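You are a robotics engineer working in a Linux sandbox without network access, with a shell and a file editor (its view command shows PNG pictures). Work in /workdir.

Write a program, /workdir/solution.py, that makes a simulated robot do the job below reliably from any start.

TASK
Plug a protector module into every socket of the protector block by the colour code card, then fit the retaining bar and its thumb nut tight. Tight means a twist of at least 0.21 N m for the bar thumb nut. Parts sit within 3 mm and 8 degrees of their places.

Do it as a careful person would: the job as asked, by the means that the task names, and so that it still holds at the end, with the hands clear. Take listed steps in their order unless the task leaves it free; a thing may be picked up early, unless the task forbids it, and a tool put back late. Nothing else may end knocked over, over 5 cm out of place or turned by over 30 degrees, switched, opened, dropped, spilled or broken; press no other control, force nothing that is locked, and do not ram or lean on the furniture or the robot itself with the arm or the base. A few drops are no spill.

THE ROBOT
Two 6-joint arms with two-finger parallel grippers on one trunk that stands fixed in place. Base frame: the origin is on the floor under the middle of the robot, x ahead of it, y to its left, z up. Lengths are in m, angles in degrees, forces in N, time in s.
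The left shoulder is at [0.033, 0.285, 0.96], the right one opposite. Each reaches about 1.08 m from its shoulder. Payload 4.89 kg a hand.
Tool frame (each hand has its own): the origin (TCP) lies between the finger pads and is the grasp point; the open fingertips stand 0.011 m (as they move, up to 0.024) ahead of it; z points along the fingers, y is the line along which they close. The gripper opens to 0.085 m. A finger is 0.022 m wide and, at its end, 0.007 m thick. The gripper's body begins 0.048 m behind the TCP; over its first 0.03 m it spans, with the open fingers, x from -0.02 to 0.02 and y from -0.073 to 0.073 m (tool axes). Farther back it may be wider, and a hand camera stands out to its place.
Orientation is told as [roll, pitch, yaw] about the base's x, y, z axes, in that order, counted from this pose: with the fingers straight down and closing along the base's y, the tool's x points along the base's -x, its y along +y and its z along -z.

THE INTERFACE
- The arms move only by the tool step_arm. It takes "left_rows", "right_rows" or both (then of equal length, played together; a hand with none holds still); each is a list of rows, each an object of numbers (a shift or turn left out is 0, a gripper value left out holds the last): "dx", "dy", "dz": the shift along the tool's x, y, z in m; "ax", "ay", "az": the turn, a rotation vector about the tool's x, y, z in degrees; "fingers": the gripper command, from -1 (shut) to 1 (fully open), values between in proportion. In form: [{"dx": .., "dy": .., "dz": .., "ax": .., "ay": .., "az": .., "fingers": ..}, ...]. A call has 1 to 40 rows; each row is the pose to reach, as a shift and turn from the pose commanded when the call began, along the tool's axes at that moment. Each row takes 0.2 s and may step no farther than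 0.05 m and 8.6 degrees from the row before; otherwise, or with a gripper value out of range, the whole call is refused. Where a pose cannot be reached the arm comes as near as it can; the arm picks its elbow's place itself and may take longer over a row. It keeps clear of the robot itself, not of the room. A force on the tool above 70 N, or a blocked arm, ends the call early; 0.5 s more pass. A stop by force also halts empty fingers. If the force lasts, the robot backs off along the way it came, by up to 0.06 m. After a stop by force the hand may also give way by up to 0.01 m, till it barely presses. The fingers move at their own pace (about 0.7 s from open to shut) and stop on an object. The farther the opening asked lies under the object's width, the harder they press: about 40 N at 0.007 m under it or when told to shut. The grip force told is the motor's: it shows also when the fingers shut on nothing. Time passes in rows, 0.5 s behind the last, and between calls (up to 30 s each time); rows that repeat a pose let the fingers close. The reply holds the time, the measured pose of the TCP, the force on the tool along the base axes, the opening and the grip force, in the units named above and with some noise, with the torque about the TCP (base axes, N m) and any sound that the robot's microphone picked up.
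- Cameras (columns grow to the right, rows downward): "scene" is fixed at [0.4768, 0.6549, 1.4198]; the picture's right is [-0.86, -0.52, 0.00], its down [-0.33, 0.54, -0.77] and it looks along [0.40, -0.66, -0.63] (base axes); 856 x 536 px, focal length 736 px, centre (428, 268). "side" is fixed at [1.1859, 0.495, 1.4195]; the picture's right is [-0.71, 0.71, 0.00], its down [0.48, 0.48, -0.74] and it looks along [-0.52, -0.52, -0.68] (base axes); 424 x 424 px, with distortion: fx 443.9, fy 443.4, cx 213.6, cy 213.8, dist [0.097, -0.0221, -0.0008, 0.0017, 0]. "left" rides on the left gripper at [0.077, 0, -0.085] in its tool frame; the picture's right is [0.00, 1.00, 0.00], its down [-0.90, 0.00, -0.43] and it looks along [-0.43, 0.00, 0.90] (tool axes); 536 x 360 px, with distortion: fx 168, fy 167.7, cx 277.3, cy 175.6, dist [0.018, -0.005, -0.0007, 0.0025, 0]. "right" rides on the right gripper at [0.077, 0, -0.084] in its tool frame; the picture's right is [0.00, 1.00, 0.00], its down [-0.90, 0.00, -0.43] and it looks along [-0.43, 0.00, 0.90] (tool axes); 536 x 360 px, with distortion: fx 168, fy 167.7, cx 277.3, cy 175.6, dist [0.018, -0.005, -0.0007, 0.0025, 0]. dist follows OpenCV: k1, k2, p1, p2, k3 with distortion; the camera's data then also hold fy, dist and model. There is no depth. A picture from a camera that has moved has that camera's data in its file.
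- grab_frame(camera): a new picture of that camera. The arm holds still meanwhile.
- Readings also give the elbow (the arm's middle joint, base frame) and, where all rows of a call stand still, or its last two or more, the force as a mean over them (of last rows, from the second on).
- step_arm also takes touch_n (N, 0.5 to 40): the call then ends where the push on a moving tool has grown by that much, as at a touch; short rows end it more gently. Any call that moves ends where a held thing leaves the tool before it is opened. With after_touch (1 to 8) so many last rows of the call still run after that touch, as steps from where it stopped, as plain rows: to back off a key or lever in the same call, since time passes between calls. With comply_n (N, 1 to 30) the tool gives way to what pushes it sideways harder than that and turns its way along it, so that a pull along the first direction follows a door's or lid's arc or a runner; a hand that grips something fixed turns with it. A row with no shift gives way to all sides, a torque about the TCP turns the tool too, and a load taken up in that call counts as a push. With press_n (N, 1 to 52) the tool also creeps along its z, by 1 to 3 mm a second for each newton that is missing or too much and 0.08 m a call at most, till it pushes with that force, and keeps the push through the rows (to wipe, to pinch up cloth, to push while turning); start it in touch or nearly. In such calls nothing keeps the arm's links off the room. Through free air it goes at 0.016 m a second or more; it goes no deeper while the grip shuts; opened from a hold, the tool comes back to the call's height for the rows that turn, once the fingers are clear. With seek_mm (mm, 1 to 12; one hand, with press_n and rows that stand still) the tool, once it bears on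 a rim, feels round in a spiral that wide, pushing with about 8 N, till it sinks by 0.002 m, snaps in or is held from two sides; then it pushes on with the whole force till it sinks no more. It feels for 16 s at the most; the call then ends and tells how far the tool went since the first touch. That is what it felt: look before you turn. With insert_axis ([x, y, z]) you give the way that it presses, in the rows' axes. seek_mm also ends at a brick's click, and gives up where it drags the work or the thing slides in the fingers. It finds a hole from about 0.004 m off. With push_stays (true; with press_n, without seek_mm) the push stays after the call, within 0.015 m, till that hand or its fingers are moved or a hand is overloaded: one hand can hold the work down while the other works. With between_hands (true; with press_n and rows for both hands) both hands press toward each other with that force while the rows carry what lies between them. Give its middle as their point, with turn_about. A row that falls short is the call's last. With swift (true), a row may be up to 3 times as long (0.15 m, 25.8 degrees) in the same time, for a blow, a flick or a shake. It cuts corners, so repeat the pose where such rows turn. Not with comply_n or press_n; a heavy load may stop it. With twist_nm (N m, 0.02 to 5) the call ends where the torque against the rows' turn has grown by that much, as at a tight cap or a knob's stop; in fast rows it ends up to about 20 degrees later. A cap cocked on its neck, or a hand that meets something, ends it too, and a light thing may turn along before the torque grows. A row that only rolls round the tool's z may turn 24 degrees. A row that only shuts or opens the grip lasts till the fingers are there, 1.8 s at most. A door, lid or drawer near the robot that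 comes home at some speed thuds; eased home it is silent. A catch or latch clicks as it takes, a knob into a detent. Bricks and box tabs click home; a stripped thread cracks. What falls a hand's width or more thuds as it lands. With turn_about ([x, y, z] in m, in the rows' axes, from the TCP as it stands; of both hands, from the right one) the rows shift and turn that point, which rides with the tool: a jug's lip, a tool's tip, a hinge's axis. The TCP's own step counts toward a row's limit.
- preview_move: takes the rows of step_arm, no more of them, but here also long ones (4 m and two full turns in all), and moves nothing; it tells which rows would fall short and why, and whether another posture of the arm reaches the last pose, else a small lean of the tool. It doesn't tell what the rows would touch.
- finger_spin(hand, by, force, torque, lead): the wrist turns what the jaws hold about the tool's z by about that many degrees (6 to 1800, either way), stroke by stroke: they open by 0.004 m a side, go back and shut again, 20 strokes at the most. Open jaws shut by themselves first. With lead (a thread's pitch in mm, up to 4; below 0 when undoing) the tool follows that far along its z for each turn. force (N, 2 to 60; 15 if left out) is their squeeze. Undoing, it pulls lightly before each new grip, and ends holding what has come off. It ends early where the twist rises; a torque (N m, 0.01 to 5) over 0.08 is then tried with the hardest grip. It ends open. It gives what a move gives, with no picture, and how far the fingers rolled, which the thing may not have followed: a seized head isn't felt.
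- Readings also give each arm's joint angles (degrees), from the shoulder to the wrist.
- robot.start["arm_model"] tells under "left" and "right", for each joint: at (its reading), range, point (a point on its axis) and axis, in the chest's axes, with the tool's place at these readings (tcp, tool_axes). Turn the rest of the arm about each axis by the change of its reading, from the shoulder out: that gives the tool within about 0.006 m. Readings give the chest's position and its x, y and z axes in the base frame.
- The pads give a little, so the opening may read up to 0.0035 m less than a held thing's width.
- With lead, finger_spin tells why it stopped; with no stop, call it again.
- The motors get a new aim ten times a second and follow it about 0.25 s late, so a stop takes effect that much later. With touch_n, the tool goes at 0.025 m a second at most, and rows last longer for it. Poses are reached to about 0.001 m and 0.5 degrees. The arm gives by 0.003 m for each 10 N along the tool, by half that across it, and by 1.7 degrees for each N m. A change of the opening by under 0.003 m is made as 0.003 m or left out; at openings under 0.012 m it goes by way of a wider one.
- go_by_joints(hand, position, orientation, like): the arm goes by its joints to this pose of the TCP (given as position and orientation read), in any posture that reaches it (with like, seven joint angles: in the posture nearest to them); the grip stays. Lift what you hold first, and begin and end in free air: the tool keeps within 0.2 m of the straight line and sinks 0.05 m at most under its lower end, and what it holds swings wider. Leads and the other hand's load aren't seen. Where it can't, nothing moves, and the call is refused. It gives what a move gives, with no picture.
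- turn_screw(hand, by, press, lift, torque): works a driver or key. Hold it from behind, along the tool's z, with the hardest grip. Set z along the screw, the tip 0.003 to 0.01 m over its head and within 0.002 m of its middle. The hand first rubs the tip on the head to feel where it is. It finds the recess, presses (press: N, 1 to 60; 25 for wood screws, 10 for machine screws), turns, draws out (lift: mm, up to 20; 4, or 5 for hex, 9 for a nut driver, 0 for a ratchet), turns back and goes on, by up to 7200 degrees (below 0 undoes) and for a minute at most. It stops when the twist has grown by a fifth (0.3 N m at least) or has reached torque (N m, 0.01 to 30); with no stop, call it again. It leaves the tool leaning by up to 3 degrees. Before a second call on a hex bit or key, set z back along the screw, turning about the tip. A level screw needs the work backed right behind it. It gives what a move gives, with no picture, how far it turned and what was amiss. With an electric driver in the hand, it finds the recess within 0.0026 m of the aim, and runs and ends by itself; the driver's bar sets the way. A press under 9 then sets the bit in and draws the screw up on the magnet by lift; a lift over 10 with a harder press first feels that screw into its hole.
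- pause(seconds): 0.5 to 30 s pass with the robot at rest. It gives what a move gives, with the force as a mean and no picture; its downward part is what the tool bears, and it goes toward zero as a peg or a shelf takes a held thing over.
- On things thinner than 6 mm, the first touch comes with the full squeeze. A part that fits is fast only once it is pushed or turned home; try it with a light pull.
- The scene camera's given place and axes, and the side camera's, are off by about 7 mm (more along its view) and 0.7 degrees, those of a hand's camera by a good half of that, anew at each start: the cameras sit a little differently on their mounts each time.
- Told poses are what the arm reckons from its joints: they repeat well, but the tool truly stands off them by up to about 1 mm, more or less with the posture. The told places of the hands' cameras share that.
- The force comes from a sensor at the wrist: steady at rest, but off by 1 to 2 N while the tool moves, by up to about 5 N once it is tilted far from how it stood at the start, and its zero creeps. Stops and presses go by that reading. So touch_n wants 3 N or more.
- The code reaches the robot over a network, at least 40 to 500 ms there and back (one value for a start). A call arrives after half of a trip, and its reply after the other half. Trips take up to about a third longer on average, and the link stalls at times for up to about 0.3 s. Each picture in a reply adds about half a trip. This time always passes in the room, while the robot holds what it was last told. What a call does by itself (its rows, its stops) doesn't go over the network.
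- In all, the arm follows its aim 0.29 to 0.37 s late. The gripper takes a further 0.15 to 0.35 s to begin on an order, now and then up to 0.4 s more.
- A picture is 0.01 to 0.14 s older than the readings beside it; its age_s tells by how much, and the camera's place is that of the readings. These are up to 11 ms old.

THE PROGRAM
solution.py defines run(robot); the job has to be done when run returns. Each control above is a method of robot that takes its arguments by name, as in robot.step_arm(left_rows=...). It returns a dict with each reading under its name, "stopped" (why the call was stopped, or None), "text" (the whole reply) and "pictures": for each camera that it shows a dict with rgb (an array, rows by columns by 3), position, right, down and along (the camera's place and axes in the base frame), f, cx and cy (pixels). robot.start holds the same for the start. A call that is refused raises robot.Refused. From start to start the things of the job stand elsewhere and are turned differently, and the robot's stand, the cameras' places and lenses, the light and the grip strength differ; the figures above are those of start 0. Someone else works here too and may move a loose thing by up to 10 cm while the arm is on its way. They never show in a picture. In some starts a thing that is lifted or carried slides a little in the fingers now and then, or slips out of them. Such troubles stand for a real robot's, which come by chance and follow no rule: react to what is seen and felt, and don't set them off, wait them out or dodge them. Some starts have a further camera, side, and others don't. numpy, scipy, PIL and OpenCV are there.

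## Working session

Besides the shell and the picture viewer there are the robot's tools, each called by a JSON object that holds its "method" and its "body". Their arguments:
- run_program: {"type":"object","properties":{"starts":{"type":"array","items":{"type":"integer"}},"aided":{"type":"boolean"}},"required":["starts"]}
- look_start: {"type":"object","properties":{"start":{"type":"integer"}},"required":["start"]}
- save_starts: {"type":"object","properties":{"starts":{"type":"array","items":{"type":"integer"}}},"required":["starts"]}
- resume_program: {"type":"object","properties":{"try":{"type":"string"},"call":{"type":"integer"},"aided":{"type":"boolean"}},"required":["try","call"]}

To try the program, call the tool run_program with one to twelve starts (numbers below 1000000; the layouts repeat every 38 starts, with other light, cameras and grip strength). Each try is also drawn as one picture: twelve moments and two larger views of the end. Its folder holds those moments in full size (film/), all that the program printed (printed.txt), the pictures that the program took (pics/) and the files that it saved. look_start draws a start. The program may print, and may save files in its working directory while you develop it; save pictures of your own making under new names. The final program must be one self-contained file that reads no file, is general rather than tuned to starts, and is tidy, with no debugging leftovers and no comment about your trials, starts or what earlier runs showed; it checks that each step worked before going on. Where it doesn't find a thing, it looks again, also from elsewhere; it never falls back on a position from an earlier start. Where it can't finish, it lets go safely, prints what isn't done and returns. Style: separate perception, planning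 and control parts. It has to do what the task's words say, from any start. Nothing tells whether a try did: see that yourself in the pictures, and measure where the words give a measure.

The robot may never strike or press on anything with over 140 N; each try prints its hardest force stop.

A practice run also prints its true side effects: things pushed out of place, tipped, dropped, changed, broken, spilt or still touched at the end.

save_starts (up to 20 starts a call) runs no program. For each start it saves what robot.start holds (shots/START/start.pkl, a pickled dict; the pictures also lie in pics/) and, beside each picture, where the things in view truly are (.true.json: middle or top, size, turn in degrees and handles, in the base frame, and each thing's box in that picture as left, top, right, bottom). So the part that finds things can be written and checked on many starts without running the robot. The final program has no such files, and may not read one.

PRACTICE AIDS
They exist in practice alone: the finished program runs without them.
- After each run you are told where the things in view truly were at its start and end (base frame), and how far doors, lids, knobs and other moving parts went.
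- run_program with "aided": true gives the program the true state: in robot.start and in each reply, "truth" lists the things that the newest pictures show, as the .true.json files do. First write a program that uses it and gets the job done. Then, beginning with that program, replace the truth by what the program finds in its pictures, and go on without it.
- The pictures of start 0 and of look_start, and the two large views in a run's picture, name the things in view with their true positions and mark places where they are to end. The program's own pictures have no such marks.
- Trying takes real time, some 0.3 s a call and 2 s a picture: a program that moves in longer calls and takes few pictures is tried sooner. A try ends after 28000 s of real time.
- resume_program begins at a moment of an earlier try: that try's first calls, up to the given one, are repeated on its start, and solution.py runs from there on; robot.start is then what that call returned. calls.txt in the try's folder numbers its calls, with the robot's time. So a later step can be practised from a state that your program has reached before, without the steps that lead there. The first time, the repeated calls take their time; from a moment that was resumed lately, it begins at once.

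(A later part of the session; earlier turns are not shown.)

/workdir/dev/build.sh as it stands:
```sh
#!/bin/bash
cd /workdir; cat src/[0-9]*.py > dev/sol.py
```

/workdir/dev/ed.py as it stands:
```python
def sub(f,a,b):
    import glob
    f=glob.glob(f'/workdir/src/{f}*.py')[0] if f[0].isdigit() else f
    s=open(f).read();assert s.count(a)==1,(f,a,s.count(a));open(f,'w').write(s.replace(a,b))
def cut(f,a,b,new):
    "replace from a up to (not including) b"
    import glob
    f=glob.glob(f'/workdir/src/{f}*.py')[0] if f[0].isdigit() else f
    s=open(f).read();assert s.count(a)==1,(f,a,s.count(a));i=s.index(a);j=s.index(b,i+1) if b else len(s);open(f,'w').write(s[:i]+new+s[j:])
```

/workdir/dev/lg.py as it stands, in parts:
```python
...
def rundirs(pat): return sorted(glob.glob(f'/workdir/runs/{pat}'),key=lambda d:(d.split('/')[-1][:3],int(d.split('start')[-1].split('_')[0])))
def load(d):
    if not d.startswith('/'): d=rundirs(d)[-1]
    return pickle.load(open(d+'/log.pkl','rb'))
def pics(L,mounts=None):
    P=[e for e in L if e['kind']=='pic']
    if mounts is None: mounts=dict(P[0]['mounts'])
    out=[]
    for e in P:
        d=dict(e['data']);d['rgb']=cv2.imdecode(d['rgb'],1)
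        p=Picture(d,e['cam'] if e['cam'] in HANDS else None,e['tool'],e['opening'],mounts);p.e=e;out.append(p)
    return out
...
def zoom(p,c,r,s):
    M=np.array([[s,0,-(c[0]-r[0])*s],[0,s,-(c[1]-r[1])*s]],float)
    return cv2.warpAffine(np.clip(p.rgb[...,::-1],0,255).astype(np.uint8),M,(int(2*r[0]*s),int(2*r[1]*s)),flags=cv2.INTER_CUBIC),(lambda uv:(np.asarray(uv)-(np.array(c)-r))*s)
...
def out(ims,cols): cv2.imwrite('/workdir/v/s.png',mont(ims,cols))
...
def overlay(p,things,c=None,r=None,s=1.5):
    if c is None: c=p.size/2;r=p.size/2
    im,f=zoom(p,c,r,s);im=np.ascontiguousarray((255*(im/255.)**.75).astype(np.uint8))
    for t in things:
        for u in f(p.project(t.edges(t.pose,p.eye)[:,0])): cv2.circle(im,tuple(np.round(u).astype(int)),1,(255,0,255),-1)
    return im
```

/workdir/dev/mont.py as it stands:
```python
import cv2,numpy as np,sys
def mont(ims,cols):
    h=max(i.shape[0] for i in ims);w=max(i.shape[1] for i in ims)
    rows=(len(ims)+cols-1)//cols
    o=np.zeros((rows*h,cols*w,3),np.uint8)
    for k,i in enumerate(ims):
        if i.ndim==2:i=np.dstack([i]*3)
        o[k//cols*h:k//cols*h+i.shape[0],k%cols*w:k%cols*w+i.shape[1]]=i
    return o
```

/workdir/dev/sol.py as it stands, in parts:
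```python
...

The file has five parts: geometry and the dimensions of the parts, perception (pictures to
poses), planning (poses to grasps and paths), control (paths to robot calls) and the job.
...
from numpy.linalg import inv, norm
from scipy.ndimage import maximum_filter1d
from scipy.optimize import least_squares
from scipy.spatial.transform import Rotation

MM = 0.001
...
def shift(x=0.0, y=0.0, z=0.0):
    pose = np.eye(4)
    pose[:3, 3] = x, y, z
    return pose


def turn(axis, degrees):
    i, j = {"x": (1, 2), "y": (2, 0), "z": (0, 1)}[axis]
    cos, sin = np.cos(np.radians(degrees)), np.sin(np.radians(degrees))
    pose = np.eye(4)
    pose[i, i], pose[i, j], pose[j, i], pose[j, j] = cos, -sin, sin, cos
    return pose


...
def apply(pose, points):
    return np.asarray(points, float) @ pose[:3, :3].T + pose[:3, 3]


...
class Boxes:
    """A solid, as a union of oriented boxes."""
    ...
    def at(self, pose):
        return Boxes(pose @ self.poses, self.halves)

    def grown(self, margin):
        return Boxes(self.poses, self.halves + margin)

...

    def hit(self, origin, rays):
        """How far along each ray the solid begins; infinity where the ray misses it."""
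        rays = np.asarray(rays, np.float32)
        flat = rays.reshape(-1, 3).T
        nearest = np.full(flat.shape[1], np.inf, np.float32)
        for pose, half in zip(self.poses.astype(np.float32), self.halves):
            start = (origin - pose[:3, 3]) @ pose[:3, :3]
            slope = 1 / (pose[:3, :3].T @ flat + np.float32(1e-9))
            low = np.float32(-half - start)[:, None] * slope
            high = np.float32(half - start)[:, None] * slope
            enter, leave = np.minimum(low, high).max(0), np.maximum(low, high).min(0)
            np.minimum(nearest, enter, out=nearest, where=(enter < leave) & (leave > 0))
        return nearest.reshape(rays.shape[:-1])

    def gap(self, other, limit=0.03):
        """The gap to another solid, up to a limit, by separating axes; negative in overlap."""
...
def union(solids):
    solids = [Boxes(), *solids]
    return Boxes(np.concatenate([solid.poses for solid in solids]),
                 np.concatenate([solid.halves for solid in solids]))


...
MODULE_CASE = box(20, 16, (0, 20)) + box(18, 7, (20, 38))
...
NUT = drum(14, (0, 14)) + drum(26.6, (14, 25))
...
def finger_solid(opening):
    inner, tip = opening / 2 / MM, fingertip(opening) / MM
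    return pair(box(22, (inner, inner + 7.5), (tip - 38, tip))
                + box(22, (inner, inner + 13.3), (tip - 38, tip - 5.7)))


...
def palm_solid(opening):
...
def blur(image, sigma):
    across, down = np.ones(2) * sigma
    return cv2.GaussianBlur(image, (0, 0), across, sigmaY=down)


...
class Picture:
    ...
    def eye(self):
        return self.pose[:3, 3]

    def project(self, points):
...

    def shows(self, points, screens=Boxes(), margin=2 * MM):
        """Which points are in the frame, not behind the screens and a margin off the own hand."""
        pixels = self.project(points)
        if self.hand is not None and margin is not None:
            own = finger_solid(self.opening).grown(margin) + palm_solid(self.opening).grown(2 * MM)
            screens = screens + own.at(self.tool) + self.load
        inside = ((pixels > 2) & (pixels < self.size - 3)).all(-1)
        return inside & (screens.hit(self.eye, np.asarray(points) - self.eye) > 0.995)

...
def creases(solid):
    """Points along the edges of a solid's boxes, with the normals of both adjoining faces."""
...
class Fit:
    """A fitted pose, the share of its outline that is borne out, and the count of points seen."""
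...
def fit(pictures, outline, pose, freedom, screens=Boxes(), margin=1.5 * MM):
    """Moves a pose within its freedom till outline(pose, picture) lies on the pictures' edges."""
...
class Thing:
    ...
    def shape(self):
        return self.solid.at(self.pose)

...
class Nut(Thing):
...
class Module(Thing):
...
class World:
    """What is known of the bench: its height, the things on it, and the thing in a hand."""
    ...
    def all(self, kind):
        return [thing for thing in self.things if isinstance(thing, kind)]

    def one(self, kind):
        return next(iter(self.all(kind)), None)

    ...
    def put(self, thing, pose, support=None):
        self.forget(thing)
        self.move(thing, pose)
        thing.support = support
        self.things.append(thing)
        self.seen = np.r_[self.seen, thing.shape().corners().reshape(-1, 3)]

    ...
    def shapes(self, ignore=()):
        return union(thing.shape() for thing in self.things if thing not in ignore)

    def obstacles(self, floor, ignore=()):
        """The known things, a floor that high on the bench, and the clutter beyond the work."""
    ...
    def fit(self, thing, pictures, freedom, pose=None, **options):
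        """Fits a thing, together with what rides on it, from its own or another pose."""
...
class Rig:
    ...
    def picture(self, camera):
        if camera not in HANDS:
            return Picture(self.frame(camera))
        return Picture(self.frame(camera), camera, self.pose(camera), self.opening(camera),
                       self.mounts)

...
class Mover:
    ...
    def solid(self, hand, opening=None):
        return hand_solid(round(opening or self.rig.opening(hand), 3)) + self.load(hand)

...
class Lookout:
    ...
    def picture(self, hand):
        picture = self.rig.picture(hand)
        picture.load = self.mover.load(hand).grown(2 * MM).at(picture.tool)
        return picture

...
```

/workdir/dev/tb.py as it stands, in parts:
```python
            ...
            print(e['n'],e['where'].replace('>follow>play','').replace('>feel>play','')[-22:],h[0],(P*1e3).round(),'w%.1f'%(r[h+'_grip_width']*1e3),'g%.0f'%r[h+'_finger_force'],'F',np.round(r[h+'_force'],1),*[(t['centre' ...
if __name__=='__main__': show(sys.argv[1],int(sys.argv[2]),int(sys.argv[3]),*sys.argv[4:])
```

```bash
cd /workdir/dev; cat >> lg.py <<'E'
def world_from(sn):
    w=World();w.bench=sn['bench']
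    for k,c,pose,sup in sn['things']:
        t=globals()[k](pose,c) if c else globals()[k](pose);w.put(t,pose);t.sup=sup
    for t in w.things: t.support=None if t.sup=='NoneType' else w.one(globals()[t.sup])
    return w
E
cat > t.py <<'E'
from lg import *
D=[]
for d in rundirs('012*'):
    L=load(d)
    for e in L:
        if e['kind']=='drop' and e['truth']['centre'][2]>.7:
            E=[x for x in L if x['kind']=='pic' and e['n']<=x['n']<=e['m']]
            D.append(dict(run=d.split('/')[-1],drop=e,pics=E,start={k:v for k,v in L[0]['start'].items() if k!='pictures'}))
pickle.dump(D,open('drops.pkl','wb'));ims=[]
for i,x in enumerate(D):
    P=pics(x['pics']);p=P[2];c=p.project(np.array(x['drop']['truth']['centre']));r=120 if x['drop']['thing'][0]=='Bar' else 50
    im,_=zoom(p,c,(r,r),80/r);im=np.ascontiguousarray(im);cv2.putText(im,str(i),(2,14),0,.5,(0,255,255),2);ims.append(im[:160,:160])
out(ims,10);print(len(D))
E
python3 t.py
```

```text
47
```

View /workdir/v/s.png

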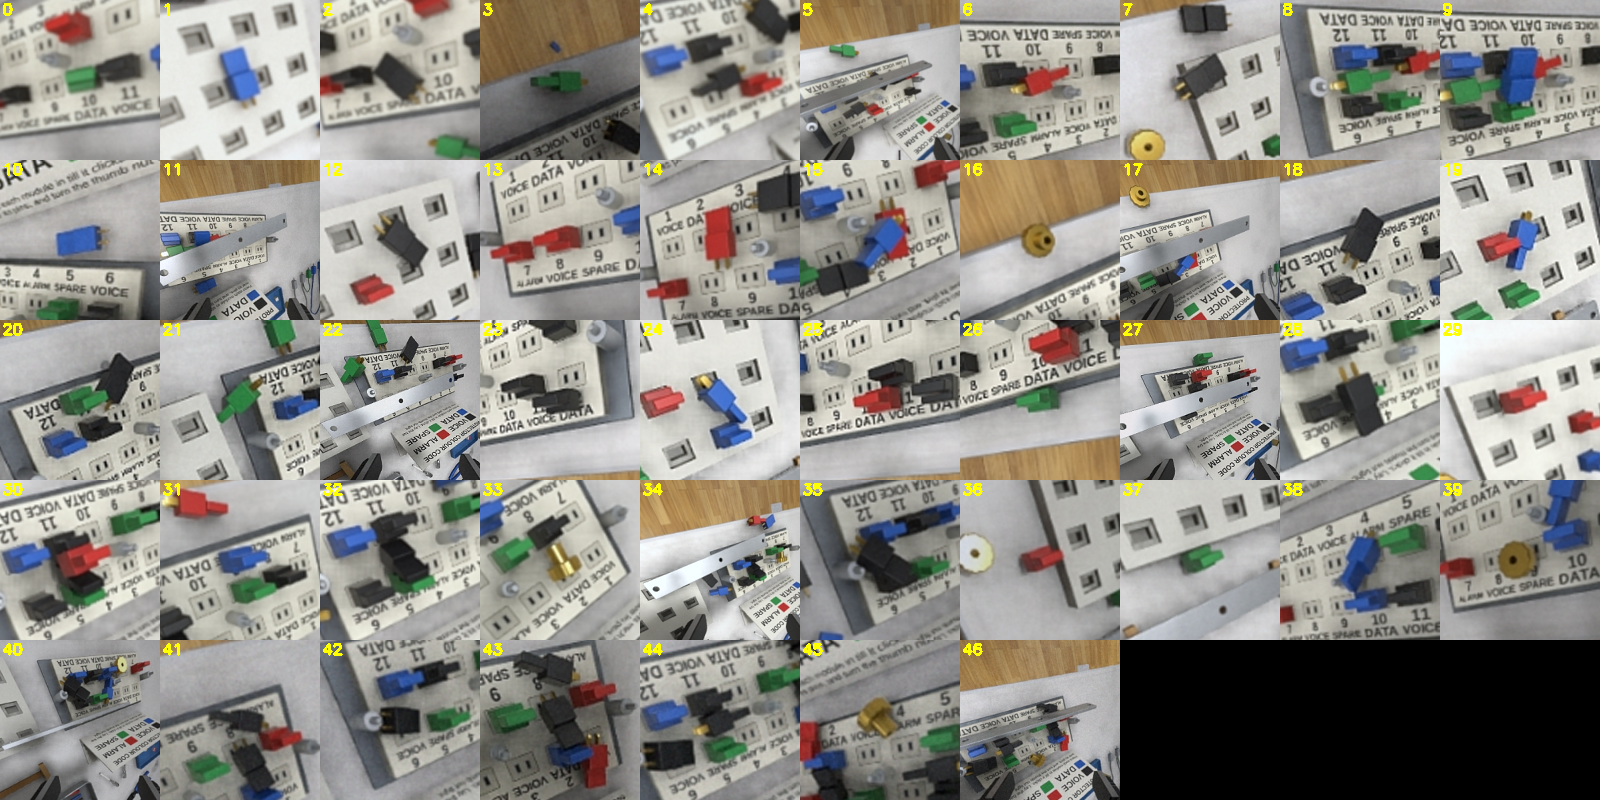

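```bash
cd /workdir/dev; cat > ../src/24_volume.py <<'E'
# ---- Finding a small thing in any attitude, from the space that its colour fills ----

SECTORS = {"red": (0, 22), "brass": (44, 16), "green": (125, 40), "blue": (220, 30)}  # of hue


def tint(picture, colour):
    """How much each pixel looks like that colour, from 0 to 1."""
    hue, saturation, value = cv2.split(cv2.cvtColor(blur(picture.rgb, 0.6), cv2.COLOR_RGB2HSV))
    vivid = np.clip((saturation * value / (value + 12) - 0.22) / 0.15, 0, 1)
    if colour == "black":
        return (1 - vivid) * np.clip((0.65 - value / np.quantile(value, 0.8)) / 0.15, 0, 1)
    middle, half = SECTORS[colour]
    return vivid * (np.abs((hue - middle + 180) % 360 - 180) < half)


@functools.cache
def attitudes():
    """Turns that are spread evenly over all ways for a thing with two like sides to lie."""
    tips = np.degrees(np.arccos(np.linspace(1, -1, 160)))
    return np.array([turn("z", 137.5 * k) @ turn("y", tip) @ turn("z", spin)
                     for k, tip in enumerate(tips) for spin in range(0, 180, 20)])


class Volume:
    """A grid over a square of the bench; high where an unknown thing of some colour may be."""

    HEIGHT = 0.09

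    def __init__(self, pictures, colour, around, span, step, known, alike):
        counts = np.ceil(np.array([span, span, self.HEIGHT]) / step).astype(int)
        self.origin, self.step = apply(around, (-span / 2, -span / 2, 0)), step
        points = self.origin + step * np.moveaxis(np.indices(counts), 0, -1).reshape(-1, 3)
        votes = [self.votes(picture, colour, points, known, alike) for picture in pictures]
        self.grid = np.mean(votes, 0).reshape(counts)

    @staticmethod
    def votes(picture, colour, points, known, alike):
        """Speaks for points that show the colour, less so in front of known things alike."""
        rays = picture.rays(np.moveaxis(np.indices(picture.size)[:, ::2, ::2], 0, -1))
        hidden = (known + picture.own()).hit(picture.eye, rays)
        worth = np.where(np.isinf(alike.grown(MM).hit(picture.eye, rays)), 1.0, 0.4)
        pixels = np.rint(picture.project(points)).astype(int)
        inside = ((pixels >= 0) & (pixels < picture.size)).all(1)
        column, row = (pixels * inside[:, None]).T
        seen = inside & (apply(inv(picture.pose), points)[:, 2] < hidden[column // 2, row // 2])
        shown = tint(picture, colour)[row, column]
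        return np.where(seen, shown * worth[column // 2, row // 2] - 1.5 * (1 - shown), 0.0)

    def spots(self):
        """The middles of the filled lumps."""
        smooth = gaussian_filter(np.maximum(self.grid, 0), 6 * MM / self.step)
        peaks = (smooth == maximum_filter(smooth, round(24 * MM / self.step))) & (smooth > 0.22)
        return self.origin + self.step * np.argwhere(peaks)

    def poses(self, solid, spot, count):
        """The distinct poses in which a solid best fills the lump about a spot."""
        points = creases(solid.grown(-MM))[:, 0]
        points, middle = points[::len(points) // 70], points.mean(0)
        rim = round(0.04 / self.step)
        grid = np.pad(self.grid, rim, constant_values=-1.5)

        def index(vectors):
            return np.rint(vectors / self.step).astype(int) @ grid.strides // grid.itemsize

        places = spot + np.array(list(itertools.product(range(-4, 5), repeat=3))) * 2 * MM
        starts = index(places - self.origin + rim * self.step)
        found = []
        for attitude in attitudes():
            scores = grid.ravel()[starts[:, None] + index(apply(attitude, points - middle))].mean(1)
            found.append(Fit(scores.max(), shift(*places[scores.argmax()]) @ attitude
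                             @ shift(*-middle)))
        distinct = []
        for pose in (candidate.pose for candidate in sorted(found, reverse=True)[:200]):
            outline = apply(pose, points)
            if all(cdist(outline, apply(other, points)).min(1).max() > 6 * MM for other in distinct):
                distinct.append(pose)
        return distinct[:count]


E
python3 - <<'E'
from ed import *
sub('10','import maximum_filter1d','import gaussian_filter, maximum_filter, maximum_filter1d')
sub('10','from scipy.spatial.transform','from scipy.spatial.distance import cdist\nfrom scipy.spatial.transform')
cut('20','    def shows(self','        inside = ((pixels > 2)','''    def own(self, margin=2 * MM):
        """The camera's own hand and its load, with a margin round the fingers."""
        if self.hand is None or margin is None:
            return Boxes()
        hand = finger_solid(self.opening).grown(margin) + palm_solid(self.opening).grown(2 * MM)
        return hand.at(self.tool) + self.load

    def shows(self, points, screens=Boxes(), margin=2 * MM):
        """Which points are in the frame, not behind the screens and a margin off the own hand."""
        pixels, screens = self.project(points), screens + self.own(margin)
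''')
E
./build.sh; cat > td.py <<'E'
from lg import *
D=pickle.load(open('drops.pkl','rb'))
def tumbled(t,w,P,vol,spot):
    known=w.obstacles(0);body=MODULE_CASE if isinstance(t,Module) else NUT;F=[]
    for pose in vol.poses(body,spot,6):
        for _ in range(2):
            c=shift(*apply(pose,(0,0,.015)));fr=[(c,v) for v in np.diag([.003]*3+[.2]*3)]
            f=w.fit(t,P,fr,pose);pose=f.pose
        f.gap=t.solid.at(pose).gap(known);F.append(f)
    return F
if __name__=='__main__':
  ims=[];prev={};res={}
  for i,x in enumerate(D):
    k,c=x['drop']['thing']
    if k=='Bar':continue
    P=pics(x['pics'])[1:];w=world_from(P[-1].e['world']);T=x['drop']['truth']
    for o in prev.setdefault(x['run'],[]): w.put(o,o.pose)
    c0=np.array(T['centre']);
    if k=='Module' and i==3:c='green'
    t=Module(np.eye(4),c) if c else Nut(np.eye(4));t0=time.time()
    vol=Volume(P,c or 'brass',shift(*c0[:2],w.bench),.12,2*MM,w.shapes(),union(m.shape() for m in w.things if m.name==t.name));t1=time.time()
    S=vol.spots()
    if not len(S): print(i,'none');continue
    s=min(S,key=lambda s:norm(s-c0));F=tumbled(t,w,P,vol,s);f=max(F,key=lambda f:f.score+min(0,f.gap+.001)*50);t.pose=f.pose;prev[x['run']].append(t);res[i]=(t.name,f.pose)
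    print(i,c,len(S),'spot %.0f'%(norm(s-c0)*1e3),' '.join('%.2f'%g.score for g in F),'gap %.1f'%(f.gap*1e3),'err %.1f'%(norm(apply(f.pose,(0,0,.0145 if c else .0125))-c0)*1e3),'tilt %.0f/%d'%(np.degrees(np.arccos(f.pose[2,2])),T['tilt']),'%.0f+%.0fs'%(t1-t0,time.time()-t1))
    ims.append(overlay(P[1],[t],P[1].project(c0),(40,40),2)[:160,:160])
  out(ims,10);pickle.dump(res,open('dropfit.pkl','wb'))
E
python3 td.py
```

```text
0 green 1 spot 0 0.76 0.52 0.52 0.41 0.37 0.79 gap -0.7 err 0.7 tilt 27/26 0+1s
1 blue 1 spot 5 0.51 0.42 0.32 0.40 0.33 0.56 gap -11.6 err 8.5 tilt 51/90 0+1s
2 black 1 spot 5 0.50 0.48 0.75 0.75 0.43 0.57 gap -1.3 err 0.9 tilt 91/90 0+1s
3 green 1 spot 5 0.78 0.36 0.35 0.35 0.34 0.58 gap -0.3 err 1.1 tilt 90/90 0+1s
4 black 2 spot 5 0.50 0.56 0.55 0.78 0.51 0.47 gap -1.1 err 0.3 tilt 91/90 0+1s
6 red 1 spot 3 0.75 0.76 0.46 0.42 0.50 0.48 gap -1.1 err 1.2 tilt 90/90 0+1s
7 black 2 spot 4 0.48 0.40 0.41 0.43 0.76 0.36 gap -1.3 err 1.8 tilt 91/90 0+1s
8 green 1 spot 6 0.45 0.46 0.49 0.56 0.56 0.53 gap -14.5 err 4.4 tilt 3/90 0+1s
9 blue 1 spot 4 0.79 0.54 0.53 0.46 0.60 0.55 gap -1.9 err 1.5 tilt 53/56 0+1s
10 blue 1 spot 2 0.48 0.51 0.57 0.55 0.46 0.45 gap 0.1 err 6.0 tilt 111/90 0+1s
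12 black 1 spot 4 0.72 0.50 0.72 0.49 0.48 0.49 gap -0.8 err 0.8 tilt 92/90 0+1s
13 red 1 spot 4 0.80 0.58 0.81 0.57 0.49 0.48 gap 0.2 err 0.9 tilt 1/0 0+1s
14 black 1 spot 53 0.35 0.38 0.39 0.37 0.45 0.40 gap -7.7 err 48.7 tilt 11/90 0+1s
15 blue 1 spot 2 0.76 0.46 0.50 0.49 0.75 0.56 gap -3.9 err 0.7 tilt 91/90 0+1s
16 None 5 spot 12 0.35 0.36 0.39 0.36 0.40 0.45 gap -4.1 err 4.7 tilt 66/180 0+1s
18 black 1 spot 12 0.41 0.37 0.40 0.32 0.72 0.42 gap -0.7 err 0.6 tilt 91/90 0+1s
19 blue 1 spot 5 0.53 0.50 0.54 0.45 0.42 0.56 gap -11.0 err 6.0 tilt 2/90 0+1s
20 green 1 spot 4 0.77 0.77 0.47 0.48 0.75 0.48 gap 0.1 err 0.3 tilt 1/0 0+1s
21 green 2 spot 0 0.79 0.79 0.46 0.45 0.42 0.45 gap 0.8 err 0.8 tilt 128/128 0+1s
23 black 1 spot 4 0.88 0.57 0.89 0.89 0.84 0.55 gap -0.4 err 1.1 tilt 0/0 0+1s
24 blue 1 spot 3 0.76 0.43 0.50 0.53 0.48 0.50 gap -0.6 err 0.8 tilt 90/90 0+1s
25 red 1 spot 0 0.82 0.82 0.54 0.46 0.70 0.65 gap 0.4 err 0.7 tilt 1/0 0+1s
26 green 1 spot 2 0.54 0.81 0.63 0.41 0.48 0.56 gap -0.3 err 0.4 tilt 1/0 0+1s
28 black 2 spot 13 0.38 0.31 0.34 0.34 0.36 0.36 gap -0.3 err 14.4 tilt 169/90 0+1s
29 red 1 spot 2 0.83 0.50 0.83 0.49 0.47 0.83 gap -0.5 err 0.9 tilt 1/0 0+1s
30 red 1 spot 2 0.84 0.84 0.84 0.57 0.53 0.48 gap -1.2 err 0.7 tilt 5/6 0+1s
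31 blue 1 spot 0 0.82 0.56 0.82 0.50 0.80 0.81 gap -0.4 err 0.8 tilt 2/0 0+1s
32 none
33 None 1 spot 4 0.42 0.44 0.69 0.70 0.47 0.41 gap -0.7 err 1.3 tilt 88/90 0+1s
35 black 2 spot 3 0.32 0.35 0.35 0.35 0.22 0.25 gap -1.2 err 5.5 tilt 152/67 0+1s
36 red 1 spot 1 0.82 0.59 0.49 0.48 0.81 0.82 gap -0.3 err 0.9 tilt 1/0 0+1s
37 none
38 blue 1 spot 3 0.55 0.79 0.78 0.78 0.59 0.41 gap -0.9 err 0.5 tilt 58/58 0+1s
39 None 1 spot 7 0.68 0.67 0.73 0.76 0.76 0.76 gap -1.1 err 1.0 tilt 2/0 0+1s
41 black 4 spot 4 0.77 0.30 0.35 0.32 0.28 0.29 gap -0.3 err 0.7 tilt 90/90 0+1s
42 black 2 spot 3 0.40 0.40 0.42 0.38 0.36 0.31 gap -3.3 err 2.4 tilt 109/118 0+1s
43 red 1 spot 51 0.49 0.55 0.52 0.46 0.53 0.47 gap -8.7 err 46.2 tilt 149/61 0+1s
44 black 1 spot 5 0.73 0.55 0.72 0.40 0.49 0.73 gap -0.5 err 0.9 tilt 90/90 0+1s
45 None 1 spot 5 0.68 0.68 0.68 0.69 0.68 0.47 gap 0.1 err 0.9 tilt 87/90 0+1s
```

```bash
cd /workdir/dev; python3 - <<'E'
from ed import *
cut('24','    def poses(self',None,'''    def poses(self, solid, spot, count):
        """The distinct poses in which a solid best fills the lump about a spot, and no more."""
        inner, outer = (creases(solid.grown(margin * MM))[:, 0] for margin in (-1.5, 2))
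        inner, outer, middle = inner[::len(inner) // 50], outer[::len(outer) // 50], inner.mean(0)
        rim = round(0.04 / self.step)
        grid = np.pad(self.grid, rim, constant_values=-1.5)
        spill = np.maximum(grid, -0.5)

        def index(vectors):
            return np.rint(vectors / self.step).astype(int) @ grid.strides // grid.itemsize

        places = spot + np.array(list(itertools.product(range(-4, 5), repeat=3))) * self.step
        starts, found = index(places - self.origin + rim * self.step)[:, None], []
        for attitude in attitudes() @ shift(*-middle):
            scores = (grid.flat[starts + index(apply(attitude, inner))].mean(1)
                      - spill.flat[starts + index(apply(attitude, outer))].mean(1))
            found.append(Fit(scores.max(), shift(*places[scores.argmax()]) @ attitude))
        distinct = []
        for pose in (candidate.pose for candidate in sorted(found, reverse=True)[:300]):
            if len(distinct) < count and all(
                    cdist(apply(pose, inner), apply(other, inner)).min(1).max() > 7 * MM
                    for other in distinct):
                distinct.append(pose)
        return distinct


''')
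sub('24','''        self.grid = np.mean(votes, 0).reshape(counts)''','''        taken = known.grown(-MM).contains(points)
        self.grid = np.where(taken, -1.5, np.mean(votes, 0)).reshape(counts)''')
sub('10','''    def hit(self, origin''','''    def contains(self, points):
        inside = np.zeros(len(points), bool)
        for pose, half in zip(self.poses, self.halves):
            inside |= (np.abs(apply(inv(pose), points)) < half).all(1)
        return inside

    def hit(self, origin''')
sub('td.py',"vol.poses(body,spot,6)","vol.poses(body,spot,12)")
sub('td.py',"if k=='Module' and i==3:c='green'","c={3:'green',14:'red',43:'black',32:'black',37:'green'}.get(i,c)")
sub('td.py',"' '.join('%.2f'%g.score for g in F)","'%.2f#%d'%(f.score,[g is f for g in F].index(True)),'first',next((j for j,g in enumerate(F) if g.score>.65),'-')")
sub('td.py',"prev[x['run']].append(t);","f.score>.62 and prev[x['run']].append(t);")
E
./build.sh; python3 td.py
```

```text
0 green 1 spot 0 0.79#1 first 1 gap -0.7 err 0.7 tilt 27/26 0+2s
1 blue 1 spot 5 0.75#1 first 0 gap -1.0 err 0.6 tilt 88/90 0+2s
2 black 1 spot 5 0.75#1 first 0 gap -1.1 err 1.0 tilt 90/90 0+2s
3 green 1 spot 5 0.78#4 first 0 gap -0.4 err 1.1 tilt 90/90 0+2s
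4 black 2 spot 5 0.78#2 first 0 gap -1.1 err 0.3 tilt 91/90 0+2s
6 red 1 spot 3 0.76#2 first 0 gap -1.5 err 1.3 tilt 89/90 0+2s
7 black 2 spot 4 0.76#0 first 0 gap -1.3 err 1.8 tilt 91/90 0+2s
8 green 1 spot 6 0.74#0 first 0 gap -1.7 err 1.7 tilt 90/90 0+2s
9 blue 1 spot 4 0.79#0 first 0 gap -2.0 err 1.6 tilt 53/56 0+2s
10 blue 1 spot 2 0.75#0 first 0 gap -1.2 err 1.1 tilt 89/90 0+2s
12 black 1 spot 4 0.72#3 first 3 gap -0.8 err 0.8 tilt 93/90 0+2s
13 red 1 spot 4 0.81#0 first 0 gap 0.3 err 0.9 tilt 1/0 0+2s
14 red 1 spot 4 0.75#7 first 0 gap 0.1 err 1.2 tilt 88/90 0+2s
15 blue 1 spot 2 0.76#0 first 0 gap -1.1 err 0.6 tilt 91/90 0+2s
16 None 5 spot 12 0.59#8 first - gap -1.5 err 1.2 tilt 178/180 0+3s
18 black 1 spot 12 0.72#1 first 1 gap -0.3 err 0.5 tilt 91/90 0+2s
19 blue 1 spot 5 0.80#1 first 0 gap -0.2 err 0.4 tilt 91/90 0+2s
20 green 1 spot 4 0.77#0 first 0 gap 0.2 err 0.3 tilt 1/0 0+2s
21 green 2 spot 0 0.79#1 first 0 gap 0.8 err 0.8 tilt 128/128 0+2s
23 black 1 spot 4 0.88#0 first 0 gap -0.4 err 1.2 tilt 1/0 0+2s
24 blue 1 spot 3 0.76#0 first 0 gap -0.6 err 0.8 tilt 90/90 0+2s
25 red 1 spot 0 0.82#0 first 0 gap 0.5 err 0.7 tilt 1/0 0+2s
26 green 1 spot 2 0.81#1 first 0 gap -0.3 err 0.4 tilt 1/0 0+2s
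28 black 2 spot 13 0.75#1 first 0 gap -0.6 err 0.5 tilt 91/90 0+2s
29 red 1 spot 2 0.83#0 first 0 gap -0.5 err 0.9 tilt 1/0 0+2s
30 red 1 spot 2 0.84#0 first 0 gap -2.9 err 0.8 tilt 5/6 0+2s
31 blue 1 spot 0 0.82#0 first 0 gap -0.4 err 0.7 tilt 1/0 0+2s
32 black 2 spot 14 0.54#9 first - gap -6.5 err 4.5 tilt 24/34 0+2s
33 None 1 spot 4 0.69#1 first 1 gap -0.7 err 1.3 tilt 88/90 0+3s
35 black 2 spot 3 0.67#1 first 1 gap -0.8 err 0.9 tilt 65/67 0+2s
36 red 1 spot 1 0.82#0 first 0 gap -0.2 err 0.9 tilt 1/0 0+2s
37 green 1 spot 4 0.75#0 first 0 gap -0.2 err 0.7 tilt 2/0 0+2s
38 blue 1 spot 3 0.79#3 first 0 gap -0.8 err 0.5 tilt 58/58 0+2s
39 None 1 spot 7 0.76#8 first 3 gap -1.2 err 0.5 tilt 3/0 0+2s
41 black 4 spot 4 0.77#5 first 0 gap -0.3 err 0.7 tilt 90/90 0+2s
42 black 2 spot 3 0.71#4 first 4 gap -1.1 err 0.4 tilt 119/118 0+2s
43 black 3 spot 4 0.68#11 first 1 gap -1.2 err 0.7 tilt 59/61 0+2s
44 black 1 spot 5 0.74#8 first 0 gap -0.7 err 0.8 tilt 90/90 0+2s
45 None 1 spot 5 0.68#1 first 0 gap 0.1 err 0.9 tilt 87/90 0+3s
```

```bash
cd /workdir && ls -la . src dev | head -120 && wc -l src/*.py && cat dev/go.sh dev/build.sh dev/ed.py
```

```text
.:
total 136
drwxr-xr-x  9 agent agent   4096 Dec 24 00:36 .
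drwxr-xr-x 22 root  root    4096 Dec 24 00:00 ..
drwxr-xr-x  2 agent agent   4096 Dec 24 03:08 dev
drwxr-xr-x  2 agent agent   4096 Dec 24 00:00 pics
drwxr-xr-x 48 agent agent   4096 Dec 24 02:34 runs
drwxr-xr-x 42 agent agent   4096 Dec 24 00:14 shots
-rw-r--r--  1 agent agent 100726 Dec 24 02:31 solution.py
drwxr-xr-x  2 agent agent   4096 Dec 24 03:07 src
drwxr-xr-x  3 agent agent   4096 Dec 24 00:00 start0
drwxr-xr-x  2 agent agent   4096 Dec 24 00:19 v

dev:
total 85568
drwxr-xr-x 2 agent agent     4096 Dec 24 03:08 .
drwxr-xr-x 9 agent agent     4096 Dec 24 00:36 ..
-rw-r--r-- 1 agent agent     2969 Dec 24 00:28 base0.py
-rwxr-xr-x 1 agent agent       56 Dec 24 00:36 build.sh
-rw-r--r-- 1 agent agent      759 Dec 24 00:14 cam.py
-rw-r--r-- 1 agent agent     7039 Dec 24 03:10 dropfit.pkl
-rw-r--r-- 1 agent agent 87382633 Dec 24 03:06 drops.pkl
-rw-r--r-- 1 agent agent     1556 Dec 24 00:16 e1.py
-rw-r--r-- 1 agent agent     1945 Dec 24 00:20 e2.py
-rw-r--r-- 1 agent agent     5652 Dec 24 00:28 e3.py
-rw-r--r-- 1 agent agent     1704 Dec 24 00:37 e4.py
-rw-r--r-- 1 agent agent     1348 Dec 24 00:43 e5.py
-rw-r--r-- 1 agent agent     1250 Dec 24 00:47 e6.py
-rw-r--r-- 1 agent agent     3085 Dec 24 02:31 e7.py
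-rw-r--r-- 1 agent agent      485 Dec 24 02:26 ed.py
-rw-r--r-- 1 agent agent     1829 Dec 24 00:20 g1.py
-rwxr-xr-x 1 agent agent      212 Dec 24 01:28 go.sh
-rw-r--r-- 1 agent agent     2863 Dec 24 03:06 lg.py
-rw-r--r-- 1 agent agent     4178 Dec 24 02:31 logger.py
-rw-r--r-- 1 agent agent      346 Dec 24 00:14 mont.py
-rw-r--r-- 1 agent agent     4340 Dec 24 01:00 mounts.pkl
-rw-r--r-- 1 agent agent      704 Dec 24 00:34 show.py
-rw-r--r-- 1 agent agent     1683 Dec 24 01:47 sl.py
-rw-r--r-- 1 agent agent    98172 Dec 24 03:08 sol.py
-rw-r--r-- 1 agent agent      696 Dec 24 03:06 t.py
-rw-r--r-- 1 agent agent      716 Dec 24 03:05 tb.py
-rw-r--r-- 1 agent agent     1141 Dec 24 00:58 tc.py
-rw-r--r-- 1 agent agent     1738 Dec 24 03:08 td.py
-rw-r--r-- 1 agent agent     2986 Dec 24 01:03 tp.py
-rw-r--r-- 1 agent agent     2657 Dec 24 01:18 tq.py
-rw-r--r-- 1 agent agent      329 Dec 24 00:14 tr.py
-rw-r--r-- 1 agent agent      570 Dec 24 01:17 tv.py

src:
total 132
drwxr-xr-x 2 agent agent  4096 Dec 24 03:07 .
drwxr-xr-x 9 agent agent  4096 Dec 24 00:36 ..
-rw-r--r-- 1 agent agent  6201 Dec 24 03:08 10_geometry.py
-rw-r--r-- 1 agent agent  3224 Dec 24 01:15 15_parts.py
-rw-r--r-- 1 agent agent  9572 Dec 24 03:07 20_picture.py
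-rw-r--r-- 1 agent agent  8579 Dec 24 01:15 21_outline.py
-rw-r--r-- 1 agent agent  5896 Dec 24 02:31 22_block.py
-rw-r--r-- 1 agent agent  3035 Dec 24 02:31 23_calibration.py
-rw-r--r-- 1 agent agent  4254 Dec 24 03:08 24_volume.py
-rw-r--r-- 1 agent agent 12208 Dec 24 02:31 25_things.py
-rw-r--r-- 1 agent agent  3565 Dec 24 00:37 40_kinematics.py
-rw-r--r-- 1 agent agent  5265 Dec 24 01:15 42_planner.py
-rw-r--r-- 1 agent agent 11424 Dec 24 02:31 44_grasps.py
-rw-r--r-- 1 agent agent  4313 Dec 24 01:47 60_control.py
-rw-r--r-- 1 agent agent  8976 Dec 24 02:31 62_mover.py
-rw-r--r-- 1 agent agent  7811 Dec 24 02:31 64_hands.py
-rw-r--r-- 1 agent agent  3849 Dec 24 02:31 70_job.py
  184 src/10_geometry.py
   79 src/15_parts.py
  198 src/20_picture.py
  169 src/21_outline.py
  141 src/22_block.py
   59 src/23_calibration.py
   81 src/24_volume.py
  273 src/25_things.py
   65 src/40_kinematics.py
   97 src/42_planner.py
  240 src/44_grasps.py
   95 src/60_control.py
  184 src/62_mover.py
  159 src/64_hands.py
   84 src/70_job.py
 2108 total
#!/bin/bash
cd /workdir/dev; ./build.sh; cat sol.py $1 logger.py > ../solution.py; python3 -m pyflakes sol.py 2>/dev/null | grep -v "'note'"; python3 -c "import sys;sys.path.insert(0,'..');import solution"; date
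#!/bin/bash
cd /workdir; cat src/[0-9]*.py > dev/sol.py
def sub(f,a,b):
    import glob
    f=glob.glob(f'/workdir/src/{f}*.py')[0] if f[0].isdigit() else f
    s=open(f).read();assert s.count(a)==1,(f,a,s.count(a));open(f,'w').write(s.replace(a,b))
def cut(f,a,b,new):
    "replace from a up to (not including) b"
    import glob
    f=glob.glob(f'/workdir/src/{f}*.py')[0] if f[0].isdigit() else f
    s=open(f).read();assert s.count(a)==1,(f,a,s.count(a));i=s.index(a);j=s.index(b,i+1) if b else len(s);open(f,'w').write(s[:i]+new+s[j:])
```

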